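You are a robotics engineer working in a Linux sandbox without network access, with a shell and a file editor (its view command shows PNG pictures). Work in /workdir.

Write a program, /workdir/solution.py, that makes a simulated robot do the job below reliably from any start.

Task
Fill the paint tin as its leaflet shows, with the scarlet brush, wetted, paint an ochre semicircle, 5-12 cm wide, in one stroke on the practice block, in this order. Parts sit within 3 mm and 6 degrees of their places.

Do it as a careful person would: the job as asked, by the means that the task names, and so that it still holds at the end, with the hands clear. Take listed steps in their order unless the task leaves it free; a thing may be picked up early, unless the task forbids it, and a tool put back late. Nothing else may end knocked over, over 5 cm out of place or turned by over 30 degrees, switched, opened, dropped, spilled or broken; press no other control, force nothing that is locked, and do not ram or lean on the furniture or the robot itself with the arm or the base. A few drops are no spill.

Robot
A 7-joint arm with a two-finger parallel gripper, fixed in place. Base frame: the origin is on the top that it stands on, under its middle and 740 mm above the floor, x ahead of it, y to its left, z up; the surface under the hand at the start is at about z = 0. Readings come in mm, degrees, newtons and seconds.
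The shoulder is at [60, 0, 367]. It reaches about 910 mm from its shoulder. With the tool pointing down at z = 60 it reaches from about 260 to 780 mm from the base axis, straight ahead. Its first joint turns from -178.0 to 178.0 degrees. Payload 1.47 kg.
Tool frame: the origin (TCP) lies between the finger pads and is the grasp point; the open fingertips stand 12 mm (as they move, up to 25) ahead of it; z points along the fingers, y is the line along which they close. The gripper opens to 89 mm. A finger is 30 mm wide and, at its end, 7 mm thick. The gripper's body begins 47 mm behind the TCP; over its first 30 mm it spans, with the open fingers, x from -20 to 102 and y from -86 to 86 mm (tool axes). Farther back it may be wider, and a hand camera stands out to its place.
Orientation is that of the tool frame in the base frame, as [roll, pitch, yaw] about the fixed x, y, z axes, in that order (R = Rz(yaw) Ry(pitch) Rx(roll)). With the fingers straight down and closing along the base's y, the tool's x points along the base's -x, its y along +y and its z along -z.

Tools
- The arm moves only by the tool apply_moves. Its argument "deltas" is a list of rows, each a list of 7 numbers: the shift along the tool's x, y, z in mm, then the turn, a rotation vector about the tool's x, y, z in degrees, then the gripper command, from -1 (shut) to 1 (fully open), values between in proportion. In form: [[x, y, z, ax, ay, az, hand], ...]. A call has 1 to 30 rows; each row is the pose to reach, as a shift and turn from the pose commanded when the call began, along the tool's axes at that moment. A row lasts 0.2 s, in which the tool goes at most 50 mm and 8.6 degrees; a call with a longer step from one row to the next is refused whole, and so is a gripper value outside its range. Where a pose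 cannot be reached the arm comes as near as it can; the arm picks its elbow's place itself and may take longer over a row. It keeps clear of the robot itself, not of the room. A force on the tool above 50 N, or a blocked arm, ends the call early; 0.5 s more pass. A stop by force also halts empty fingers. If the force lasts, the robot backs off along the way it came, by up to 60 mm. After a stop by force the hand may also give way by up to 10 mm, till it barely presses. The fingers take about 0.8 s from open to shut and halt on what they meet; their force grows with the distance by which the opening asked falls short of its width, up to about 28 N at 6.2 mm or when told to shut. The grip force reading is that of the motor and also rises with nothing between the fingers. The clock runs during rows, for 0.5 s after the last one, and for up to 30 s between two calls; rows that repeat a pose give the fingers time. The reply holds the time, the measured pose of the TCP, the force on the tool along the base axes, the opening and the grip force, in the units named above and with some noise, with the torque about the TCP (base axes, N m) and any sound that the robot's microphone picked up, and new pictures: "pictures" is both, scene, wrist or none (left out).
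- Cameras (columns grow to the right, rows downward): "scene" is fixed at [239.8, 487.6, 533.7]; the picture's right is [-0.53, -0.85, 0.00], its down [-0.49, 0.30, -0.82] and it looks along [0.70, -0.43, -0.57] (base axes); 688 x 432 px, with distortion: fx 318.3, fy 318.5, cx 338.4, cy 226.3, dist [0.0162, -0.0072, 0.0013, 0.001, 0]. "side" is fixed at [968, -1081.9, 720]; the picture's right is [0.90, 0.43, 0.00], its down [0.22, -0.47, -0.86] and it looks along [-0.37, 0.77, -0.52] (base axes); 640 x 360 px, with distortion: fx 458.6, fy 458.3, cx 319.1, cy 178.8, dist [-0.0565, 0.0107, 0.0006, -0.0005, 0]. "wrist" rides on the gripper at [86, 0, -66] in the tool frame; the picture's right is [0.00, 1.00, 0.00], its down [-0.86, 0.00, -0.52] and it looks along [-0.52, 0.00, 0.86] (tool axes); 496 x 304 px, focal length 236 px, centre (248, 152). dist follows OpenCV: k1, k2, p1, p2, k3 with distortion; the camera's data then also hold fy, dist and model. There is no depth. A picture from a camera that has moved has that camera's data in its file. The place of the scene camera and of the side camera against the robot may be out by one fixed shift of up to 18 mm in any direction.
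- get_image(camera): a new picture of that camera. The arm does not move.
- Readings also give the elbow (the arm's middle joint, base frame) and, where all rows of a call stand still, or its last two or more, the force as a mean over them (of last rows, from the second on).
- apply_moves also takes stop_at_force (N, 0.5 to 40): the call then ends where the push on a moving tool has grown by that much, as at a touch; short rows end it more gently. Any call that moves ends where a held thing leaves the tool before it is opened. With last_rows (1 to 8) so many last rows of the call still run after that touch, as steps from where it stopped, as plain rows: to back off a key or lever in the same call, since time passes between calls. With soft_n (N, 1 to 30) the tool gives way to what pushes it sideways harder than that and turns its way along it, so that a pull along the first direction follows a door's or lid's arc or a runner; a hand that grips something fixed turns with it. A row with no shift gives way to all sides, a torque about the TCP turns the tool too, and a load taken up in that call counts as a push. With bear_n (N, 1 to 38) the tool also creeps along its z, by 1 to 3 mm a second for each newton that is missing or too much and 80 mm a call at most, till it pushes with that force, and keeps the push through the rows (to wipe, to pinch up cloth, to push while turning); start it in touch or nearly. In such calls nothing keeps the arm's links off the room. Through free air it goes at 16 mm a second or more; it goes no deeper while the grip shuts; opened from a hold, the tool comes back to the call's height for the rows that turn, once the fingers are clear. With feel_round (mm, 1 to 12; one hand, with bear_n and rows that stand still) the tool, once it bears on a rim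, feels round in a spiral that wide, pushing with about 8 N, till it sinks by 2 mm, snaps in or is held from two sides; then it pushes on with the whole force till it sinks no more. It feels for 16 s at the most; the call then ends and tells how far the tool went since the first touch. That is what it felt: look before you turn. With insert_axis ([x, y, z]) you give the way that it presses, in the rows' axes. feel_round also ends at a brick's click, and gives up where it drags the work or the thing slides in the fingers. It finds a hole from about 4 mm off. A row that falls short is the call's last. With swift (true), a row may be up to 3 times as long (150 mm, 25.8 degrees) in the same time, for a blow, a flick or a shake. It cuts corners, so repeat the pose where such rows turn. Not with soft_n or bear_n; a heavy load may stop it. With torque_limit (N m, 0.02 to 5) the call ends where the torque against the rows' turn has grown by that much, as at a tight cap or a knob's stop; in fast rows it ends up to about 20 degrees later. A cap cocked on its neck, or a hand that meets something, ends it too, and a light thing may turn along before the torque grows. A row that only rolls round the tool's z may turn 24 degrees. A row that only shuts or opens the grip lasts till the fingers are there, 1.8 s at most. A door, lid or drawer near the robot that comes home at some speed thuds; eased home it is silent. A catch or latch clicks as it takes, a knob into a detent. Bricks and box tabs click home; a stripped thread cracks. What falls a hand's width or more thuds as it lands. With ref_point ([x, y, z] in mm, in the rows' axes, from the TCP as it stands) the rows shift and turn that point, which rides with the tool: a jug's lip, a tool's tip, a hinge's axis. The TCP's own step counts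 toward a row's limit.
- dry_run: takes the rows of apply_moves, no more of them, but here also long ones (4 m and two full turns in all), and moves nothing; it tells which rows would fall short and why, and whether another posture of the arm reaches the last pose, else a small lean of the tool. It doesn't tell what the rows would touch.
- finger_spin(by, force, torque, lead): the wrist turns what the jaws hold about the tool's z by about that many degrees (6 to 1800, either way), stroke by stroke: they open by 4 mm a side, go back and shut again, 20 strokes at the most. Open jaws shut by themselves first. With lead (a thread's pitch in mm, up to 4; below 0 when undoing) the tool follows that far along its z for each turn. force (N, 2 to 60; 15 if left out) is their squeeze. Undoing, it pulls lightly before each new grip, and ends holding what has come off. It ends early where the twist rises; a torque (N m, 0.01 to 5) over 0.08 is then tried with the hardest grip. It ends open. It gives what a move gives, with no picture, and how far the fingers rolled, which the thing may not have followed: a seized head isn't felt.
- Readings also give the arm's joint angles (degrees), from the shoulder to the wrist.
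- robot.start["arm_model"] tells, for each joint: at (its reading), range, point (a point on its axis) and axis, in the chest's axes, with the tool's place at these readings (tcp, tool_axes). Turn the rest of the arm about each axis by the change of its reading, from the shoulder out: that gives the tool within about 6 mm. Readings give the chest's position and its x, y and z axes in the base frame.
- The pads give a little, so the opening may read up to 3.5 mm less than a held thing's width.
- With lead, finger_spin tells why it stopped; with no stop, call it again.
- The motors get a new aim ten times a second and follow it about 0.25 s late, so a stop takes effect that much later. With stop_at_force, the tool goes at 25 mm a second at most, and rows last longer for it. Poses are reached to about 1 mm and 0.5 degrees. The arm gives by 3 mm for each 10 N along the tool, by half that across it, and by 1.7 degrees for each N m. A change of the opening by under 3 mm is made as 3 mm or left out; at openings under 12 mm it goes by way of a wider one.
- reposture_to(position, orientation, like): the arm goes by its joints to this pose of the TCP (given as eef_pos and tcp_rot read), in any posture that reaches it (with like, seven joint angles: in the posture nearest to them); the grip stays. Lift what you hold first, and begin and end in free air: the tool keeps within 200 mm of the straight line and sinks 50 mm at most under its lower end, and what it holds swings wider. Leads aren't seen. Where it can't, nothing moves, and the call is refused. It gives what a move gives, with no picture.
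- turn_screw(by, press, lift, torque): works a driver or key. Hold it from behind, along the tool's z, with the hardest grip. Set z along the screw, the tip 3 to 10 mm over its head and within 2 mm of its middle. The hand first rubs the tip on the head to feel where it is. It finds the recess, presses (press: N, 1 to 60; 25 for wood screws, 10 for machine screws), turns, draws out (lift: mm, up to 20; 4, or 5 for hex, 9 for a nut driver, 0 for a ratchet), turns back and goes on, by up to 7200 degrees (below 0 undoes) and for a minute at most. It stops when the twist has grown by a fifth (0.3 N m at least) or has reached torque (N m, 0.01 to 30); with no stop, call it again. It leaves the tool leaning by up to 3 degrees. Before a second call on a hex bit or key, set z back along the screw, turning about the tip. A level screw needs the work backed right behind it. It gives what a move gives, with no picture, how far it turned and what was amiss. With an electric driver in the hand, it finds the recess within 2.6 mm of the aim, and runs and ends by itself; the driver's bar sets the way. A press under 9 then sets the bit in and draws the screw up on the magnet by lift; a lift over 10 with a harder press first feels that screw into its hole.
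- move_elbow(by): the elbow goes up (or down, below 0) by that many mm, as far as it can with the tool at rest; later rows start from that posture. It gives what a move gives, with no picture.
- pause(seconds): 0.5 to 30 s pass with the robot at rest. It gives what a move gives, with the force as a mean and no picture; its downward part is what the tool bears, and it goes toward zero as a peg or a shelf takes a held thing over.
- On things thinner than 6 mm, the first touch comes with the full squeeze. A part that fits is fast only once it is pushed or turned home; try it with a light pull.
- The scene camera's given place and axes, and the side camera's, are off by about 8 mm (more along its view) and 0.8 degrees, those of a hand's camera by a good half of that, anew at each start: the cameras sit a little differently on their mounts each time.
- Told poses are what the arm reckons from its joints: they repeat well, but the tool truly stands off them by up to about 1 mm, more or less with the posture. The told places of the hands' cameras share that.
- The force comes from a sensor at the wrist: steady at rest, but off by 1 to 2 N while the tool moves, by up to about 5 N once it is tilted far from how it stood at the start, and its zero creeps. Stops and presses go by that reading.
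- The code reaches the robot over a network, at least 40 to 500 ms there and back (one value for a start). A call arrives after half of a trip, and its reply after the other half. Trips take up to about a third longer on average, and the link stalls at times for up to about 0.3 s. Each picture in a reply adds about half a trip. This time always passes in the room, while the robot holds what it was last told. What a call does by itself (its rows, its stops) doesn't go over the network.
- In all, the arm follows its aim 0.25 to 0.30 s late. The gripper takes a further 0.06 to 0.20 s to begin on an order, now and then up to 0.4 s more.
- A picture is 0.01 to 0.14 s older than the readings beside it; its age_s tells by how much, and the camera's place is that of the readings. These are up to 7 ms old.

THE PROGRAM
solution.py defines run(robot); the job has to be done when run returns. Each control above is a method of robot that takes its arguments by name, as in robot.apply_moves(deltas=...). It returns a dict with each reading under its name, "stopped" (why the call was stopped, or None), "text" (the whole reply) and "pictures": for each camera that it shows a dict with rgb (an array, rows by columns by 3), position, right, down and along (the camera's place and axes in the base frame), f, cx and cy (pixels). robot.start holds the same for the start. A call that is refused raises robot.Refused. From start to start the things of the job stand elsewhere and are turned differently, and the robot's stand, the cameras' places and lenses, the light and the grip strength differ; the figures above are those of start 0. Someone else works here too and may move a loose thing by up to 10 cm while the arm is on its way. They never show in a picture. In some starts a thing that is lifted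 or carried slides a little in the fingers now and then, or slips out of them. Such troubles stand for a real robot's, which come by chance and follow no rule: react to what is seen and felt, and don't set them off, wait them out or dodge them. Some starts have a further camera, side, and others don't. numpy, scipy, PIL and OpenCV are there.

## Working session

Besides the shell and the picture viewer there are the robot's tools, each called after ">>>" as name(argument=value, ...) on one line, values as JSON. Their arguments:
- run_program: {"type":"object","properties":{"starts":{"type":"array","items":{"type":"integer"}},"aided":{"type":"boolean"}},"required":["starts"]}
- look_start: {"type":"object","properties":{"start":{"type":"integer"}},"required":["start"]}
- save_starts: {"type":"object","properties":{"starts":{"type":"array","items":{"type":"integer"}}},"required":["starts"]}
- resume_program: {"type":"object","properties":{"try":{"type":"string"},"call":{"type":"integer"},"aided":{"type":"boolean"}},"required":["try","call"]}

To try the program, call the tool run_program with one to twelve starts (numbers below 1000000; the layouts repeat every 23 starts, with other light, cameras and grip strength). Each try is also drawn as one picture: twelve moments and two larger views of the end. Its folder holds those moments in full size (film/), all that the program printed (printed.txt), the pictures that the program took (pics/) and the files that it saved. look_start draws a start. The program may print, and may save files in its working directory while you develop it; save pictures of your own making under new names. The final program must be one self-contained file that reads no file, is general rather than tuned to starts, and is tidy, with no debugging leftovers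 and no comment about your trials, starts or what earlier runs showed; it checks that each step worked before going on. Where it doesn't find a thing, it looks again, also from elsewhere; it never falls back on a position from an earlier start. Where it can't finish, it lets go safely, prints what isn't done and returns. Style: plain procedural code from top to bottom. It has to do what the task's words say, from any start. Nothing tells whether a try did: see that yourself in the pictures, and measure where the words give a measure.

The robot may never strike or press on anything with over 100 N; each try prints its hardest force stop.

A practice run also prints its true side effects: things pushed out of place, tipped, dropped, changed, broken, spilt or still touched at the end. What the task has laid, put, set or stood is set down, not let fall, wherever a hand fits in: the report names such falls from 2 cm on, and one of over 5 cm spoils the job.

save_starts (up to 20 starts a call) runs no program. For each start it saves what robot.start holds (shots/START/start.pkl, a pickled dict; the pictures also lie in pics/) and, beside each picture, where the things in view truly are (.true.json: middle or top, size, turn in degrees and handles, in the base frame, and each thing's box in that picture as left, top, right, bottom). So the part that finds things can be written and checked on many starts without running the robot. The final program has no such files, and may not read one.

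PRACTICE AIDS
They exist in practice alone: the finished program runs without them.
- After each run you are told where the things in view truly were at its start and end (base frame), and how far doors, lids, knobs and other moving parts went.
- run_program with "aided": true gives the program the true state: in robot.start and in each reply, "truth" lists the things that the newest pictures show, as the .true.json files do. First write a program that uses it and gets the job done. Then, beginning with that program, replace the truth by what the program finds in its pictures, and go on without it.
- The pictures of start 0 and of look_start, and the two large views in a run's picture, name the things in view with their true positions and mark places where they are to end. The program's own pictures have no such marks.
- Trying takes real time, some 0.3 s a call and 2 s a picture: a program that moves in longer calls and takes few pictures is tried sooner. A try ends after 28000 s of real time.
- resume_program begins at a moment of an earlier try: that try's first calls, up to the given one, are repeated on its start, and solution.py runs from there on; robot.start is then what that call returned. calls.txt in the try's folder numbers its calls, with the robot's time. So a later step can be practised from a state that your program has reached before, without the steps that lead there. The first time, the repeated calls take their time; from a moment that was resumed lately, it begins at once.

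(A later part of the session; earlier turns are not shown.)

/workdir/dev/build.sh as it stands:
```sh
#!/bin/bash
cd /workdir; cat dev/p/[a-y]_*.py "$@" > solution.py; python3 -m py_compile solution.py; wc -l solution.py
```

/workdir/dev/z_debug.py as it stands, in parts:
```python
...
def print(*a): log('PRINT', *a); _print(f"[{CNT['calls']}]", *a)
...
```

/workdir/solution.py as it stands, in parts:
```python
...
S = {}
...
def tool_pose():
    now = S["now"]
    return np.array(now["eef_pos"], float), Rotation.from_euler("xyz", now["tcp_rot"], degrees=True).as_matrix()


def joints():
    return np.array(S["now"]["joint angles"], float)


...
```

View /workdir/v/a.png

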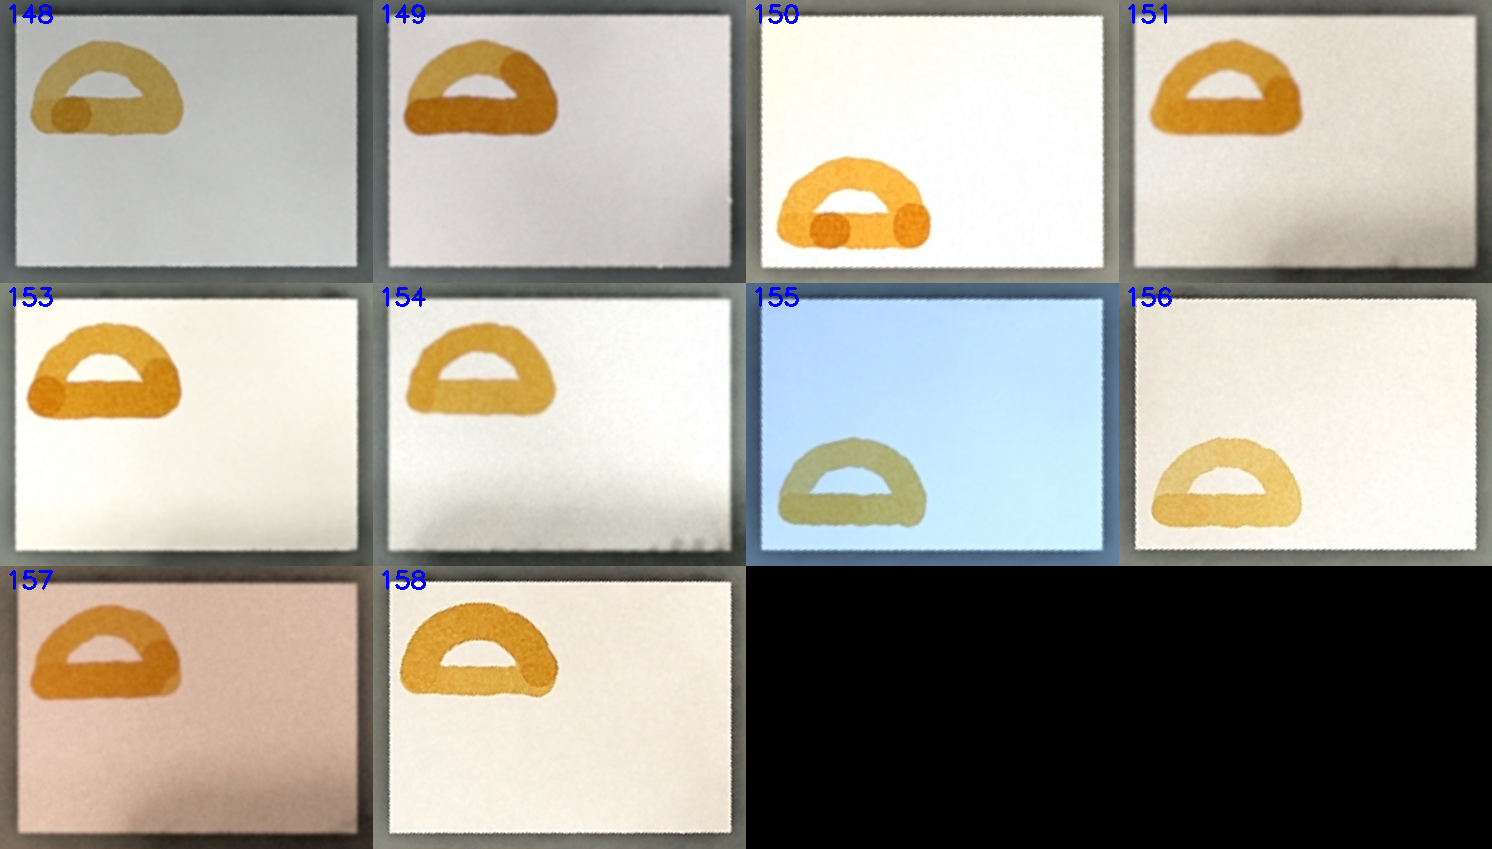

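View /workdir/v/b.png

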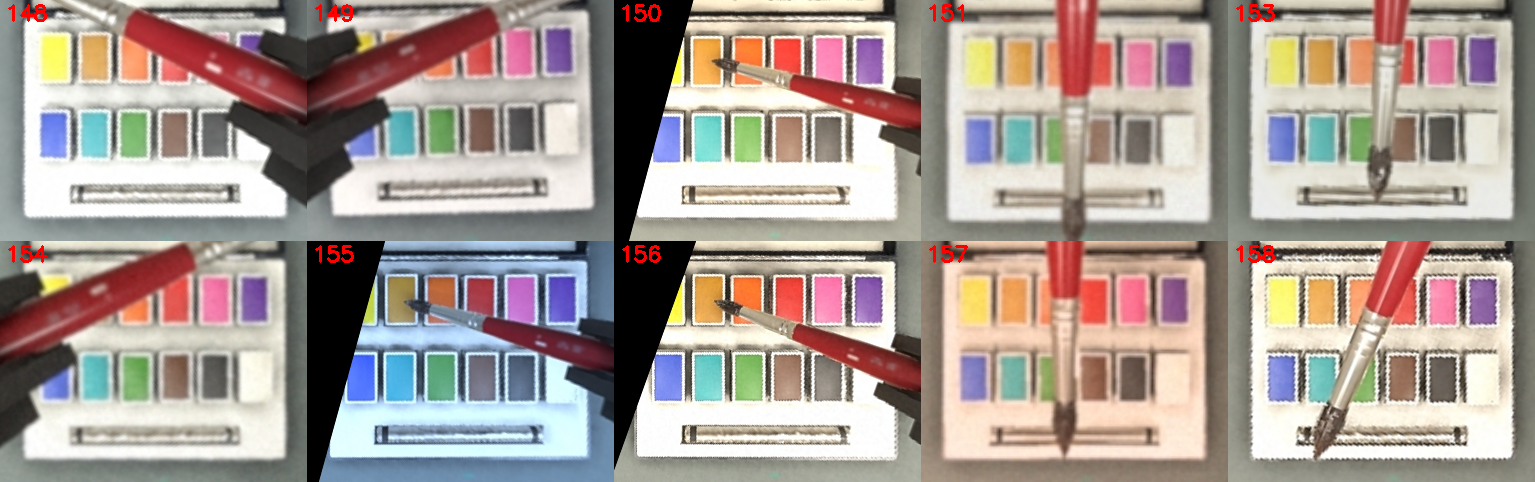

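```bash
cd /workdir && cat > dev/z_way.py <<'EOF'

import pickle
np.set_printoptions(suppress=True, precision=1, linewidth=170)
_travel = travel
def travel(goal):
    try:
        return _travel(goal)
    except Trouble as e:
        if "no free way" in str(e):
            print("at", joints(), "goal", goal, "tool", tool_pose()[0])
            pickle.dump({k: v for k, v in S.items() if k not in ("robot", "numbers", "survey", "now")} | {"goal": goal, "now": {k: v for k, v in S["now"].items() if k != "pictures"}}, open("state.pkl", "wb"))
            raise SystemExit
        raise
_run = run
def run(robot):
    try: _run(robot)
    except SystemExit: pass
EOF
dev/build.sh dev/z_way.py
python3 - <<'EOF'
import cv2,numpy as np
ims=[cv2.imread(f'/workdir/runs/086_start{n}/film.png')[600:] for n in (148,158,151)]
cv2.imwrite('/workdir/v/c.png',np.vstack(ims))
EOF
```

```text
2294 solution.py
```

View /workdir/v/c.png

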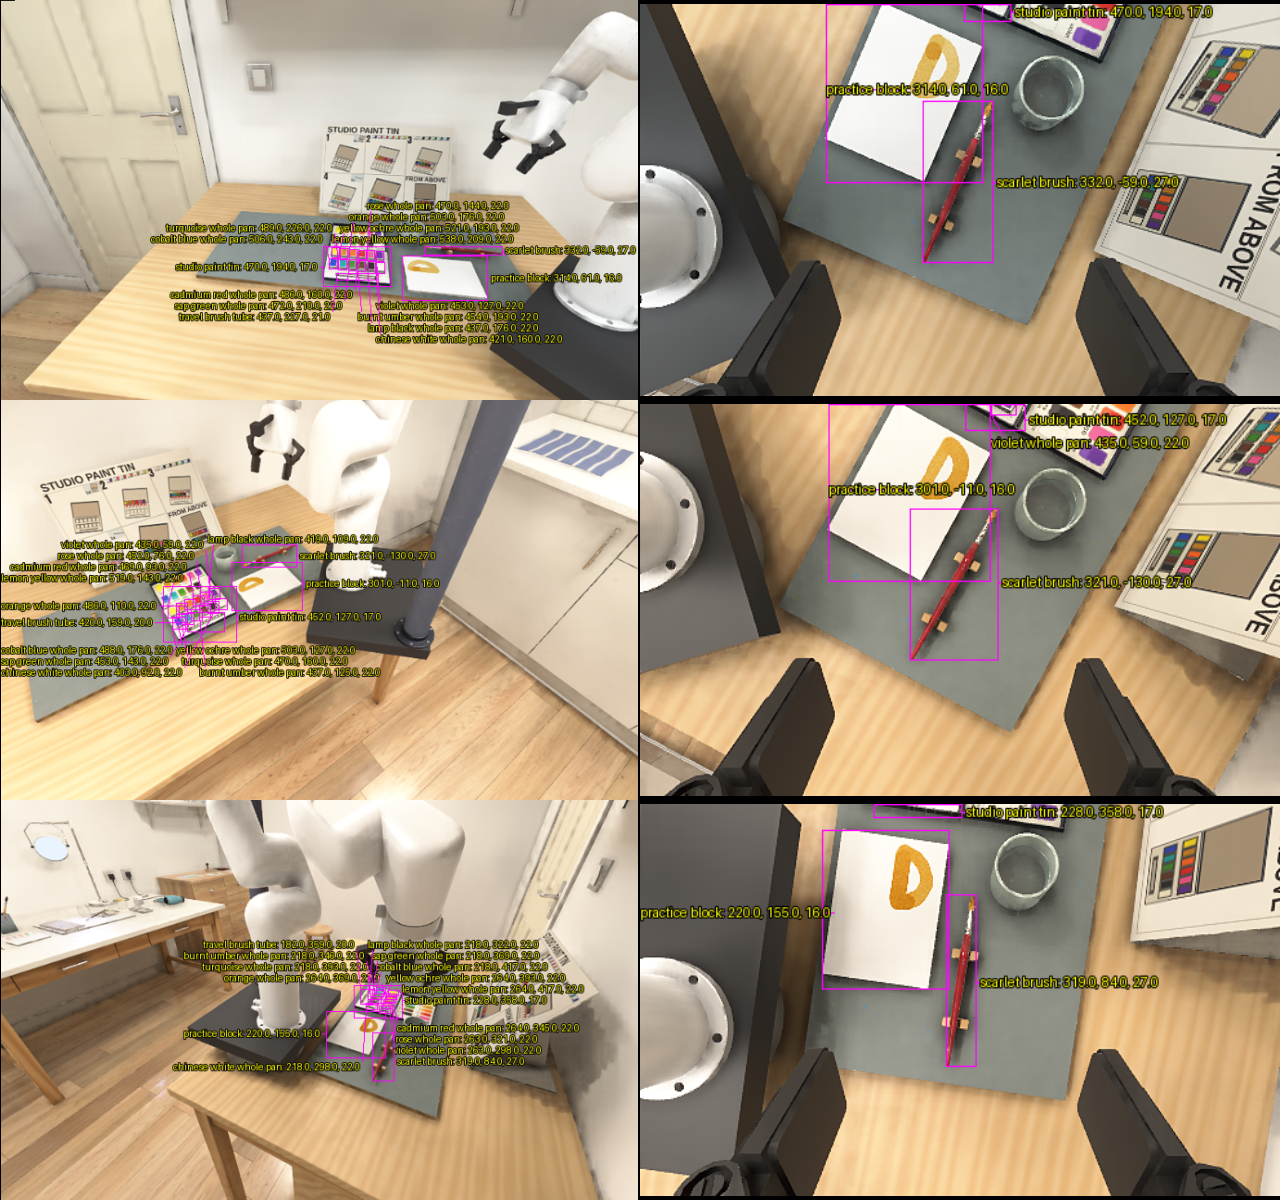

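>>> run_program(starts=[152])

```text
start 152: the program ran to its end; ended at 1525 s after 709 calls; force stops 0; side effects: none; picture: runs/087_start152/film.png
truly, at the start (base frame, mm): studio paint tin middle [230.0, 410.0, 17.0], turned -90.0 degrees; lemon yellow whole pan middle [259.0, 586.0, 18.0], turned -14.0 degrees; yellow ochre whole pan middle [174.0, 787.0, 18.0], turned 66.0 degrees; orange whole pan middle [482.0, 433.0, 10.0], turned 6.0 degrees; cadmium red whole pan middle [355.0, 697.0, 18.0], turned 29.0 degrees; rose whole pan middle [132.0, 606.0, 10.0], turned -7.0 degrees; violet whole pan middle [177.0, 678.0, 18.0], turned 28.0 degrees; cobalt blue whole pan middle [262.0, 777.0, 18.0], turned -131.0 degrees; turquoise whole pan middle [251.0, 672.0, 18.0], turned 18.0 degrees; sap green whole pan middle [90.0, 344.0, 6.0], turned 46.0 degrees; burnt umber whole pan middle [192.0, 585.0, 18.0], turned 73.0 degrees; lamp black whole pan middle [99.0, 727.0, 6.0], turned 50.0 degrees; chinese white whole pan middle [312.0, 530.0, 18.0], turned 42.0 degrees; travel brush tube middle [380.0, 610.0, 24.0], turned -90.0 degrees; scarlet brush middle [320.0, 135.0, 27.0], turned 90.0 degrees; practice block middle [220.0, 205.0, 16.0], turned -90.0 degrees
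truly, at the end (base frame, mm): studio paint tin middle [230.0, 408.0, 17.0], turned -90.0 degrees; lemon yellow whole pan middle [266.0, 467.0, 22.0], turned -90.0 degrees; yellow ochre whole pan middle [266.0, 444.0, 22.0], turned 90.0 degrees; orange whole pan middle [266.0, 420.0, 22.0], turned 90.0 degrees; cadmium red whole pan middle [266.0, 396.0, 22.0], turned -90.0 degrees; rose whole pan middle [267.0, 372.0, 22.0], turned -89.0 degrees; violet whole pan middle [267.0, 348.0, 22.0], turned -89.0 degrees; cobalt blue whole pan middle [220.0, 467.0, 22.0], turned -90.0 degrees; turquoise whole pan middle [220.0, 443.0, 22.0], turned 90.0 degrees; sap green whole pan middle [220.0, 420.0, 22.0], turned 91.0 degrees; burnt umber whole pan middle [221.0, 396.0, 22.0], turned 91.0 degrees; lamp black whole pan middle [220.0, 372.0, 22.0], turned -89.0 degrees; chinese white whole pan middle [220.0, 348.0, 22.0], turned -90.0 degrees; travel brush tube middle [185.0, 407.0, 20.0], turned -90.0 degrees; scarlet brush middle [320.0, 136.0, 27.0], turned 88.0 degrees; practice block middle [220.0, 205.0, 16.0], turned -90.0 degrees
Trying again: the thing slipped out of the fingers
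Trying again: the arm stopped on its way (the held thing left the tool; the commanded pose is now the measured one)
Trying again: the arm stopped on its way (the held thing left the tool; the commanded pose is now the measured one)
Trying again: the arm stopped on its way (the held thing left the tool; the commanded pose is now the measured one)
Trying again: it did not go into its place
The tin is filled and the semicircle is painted.
```

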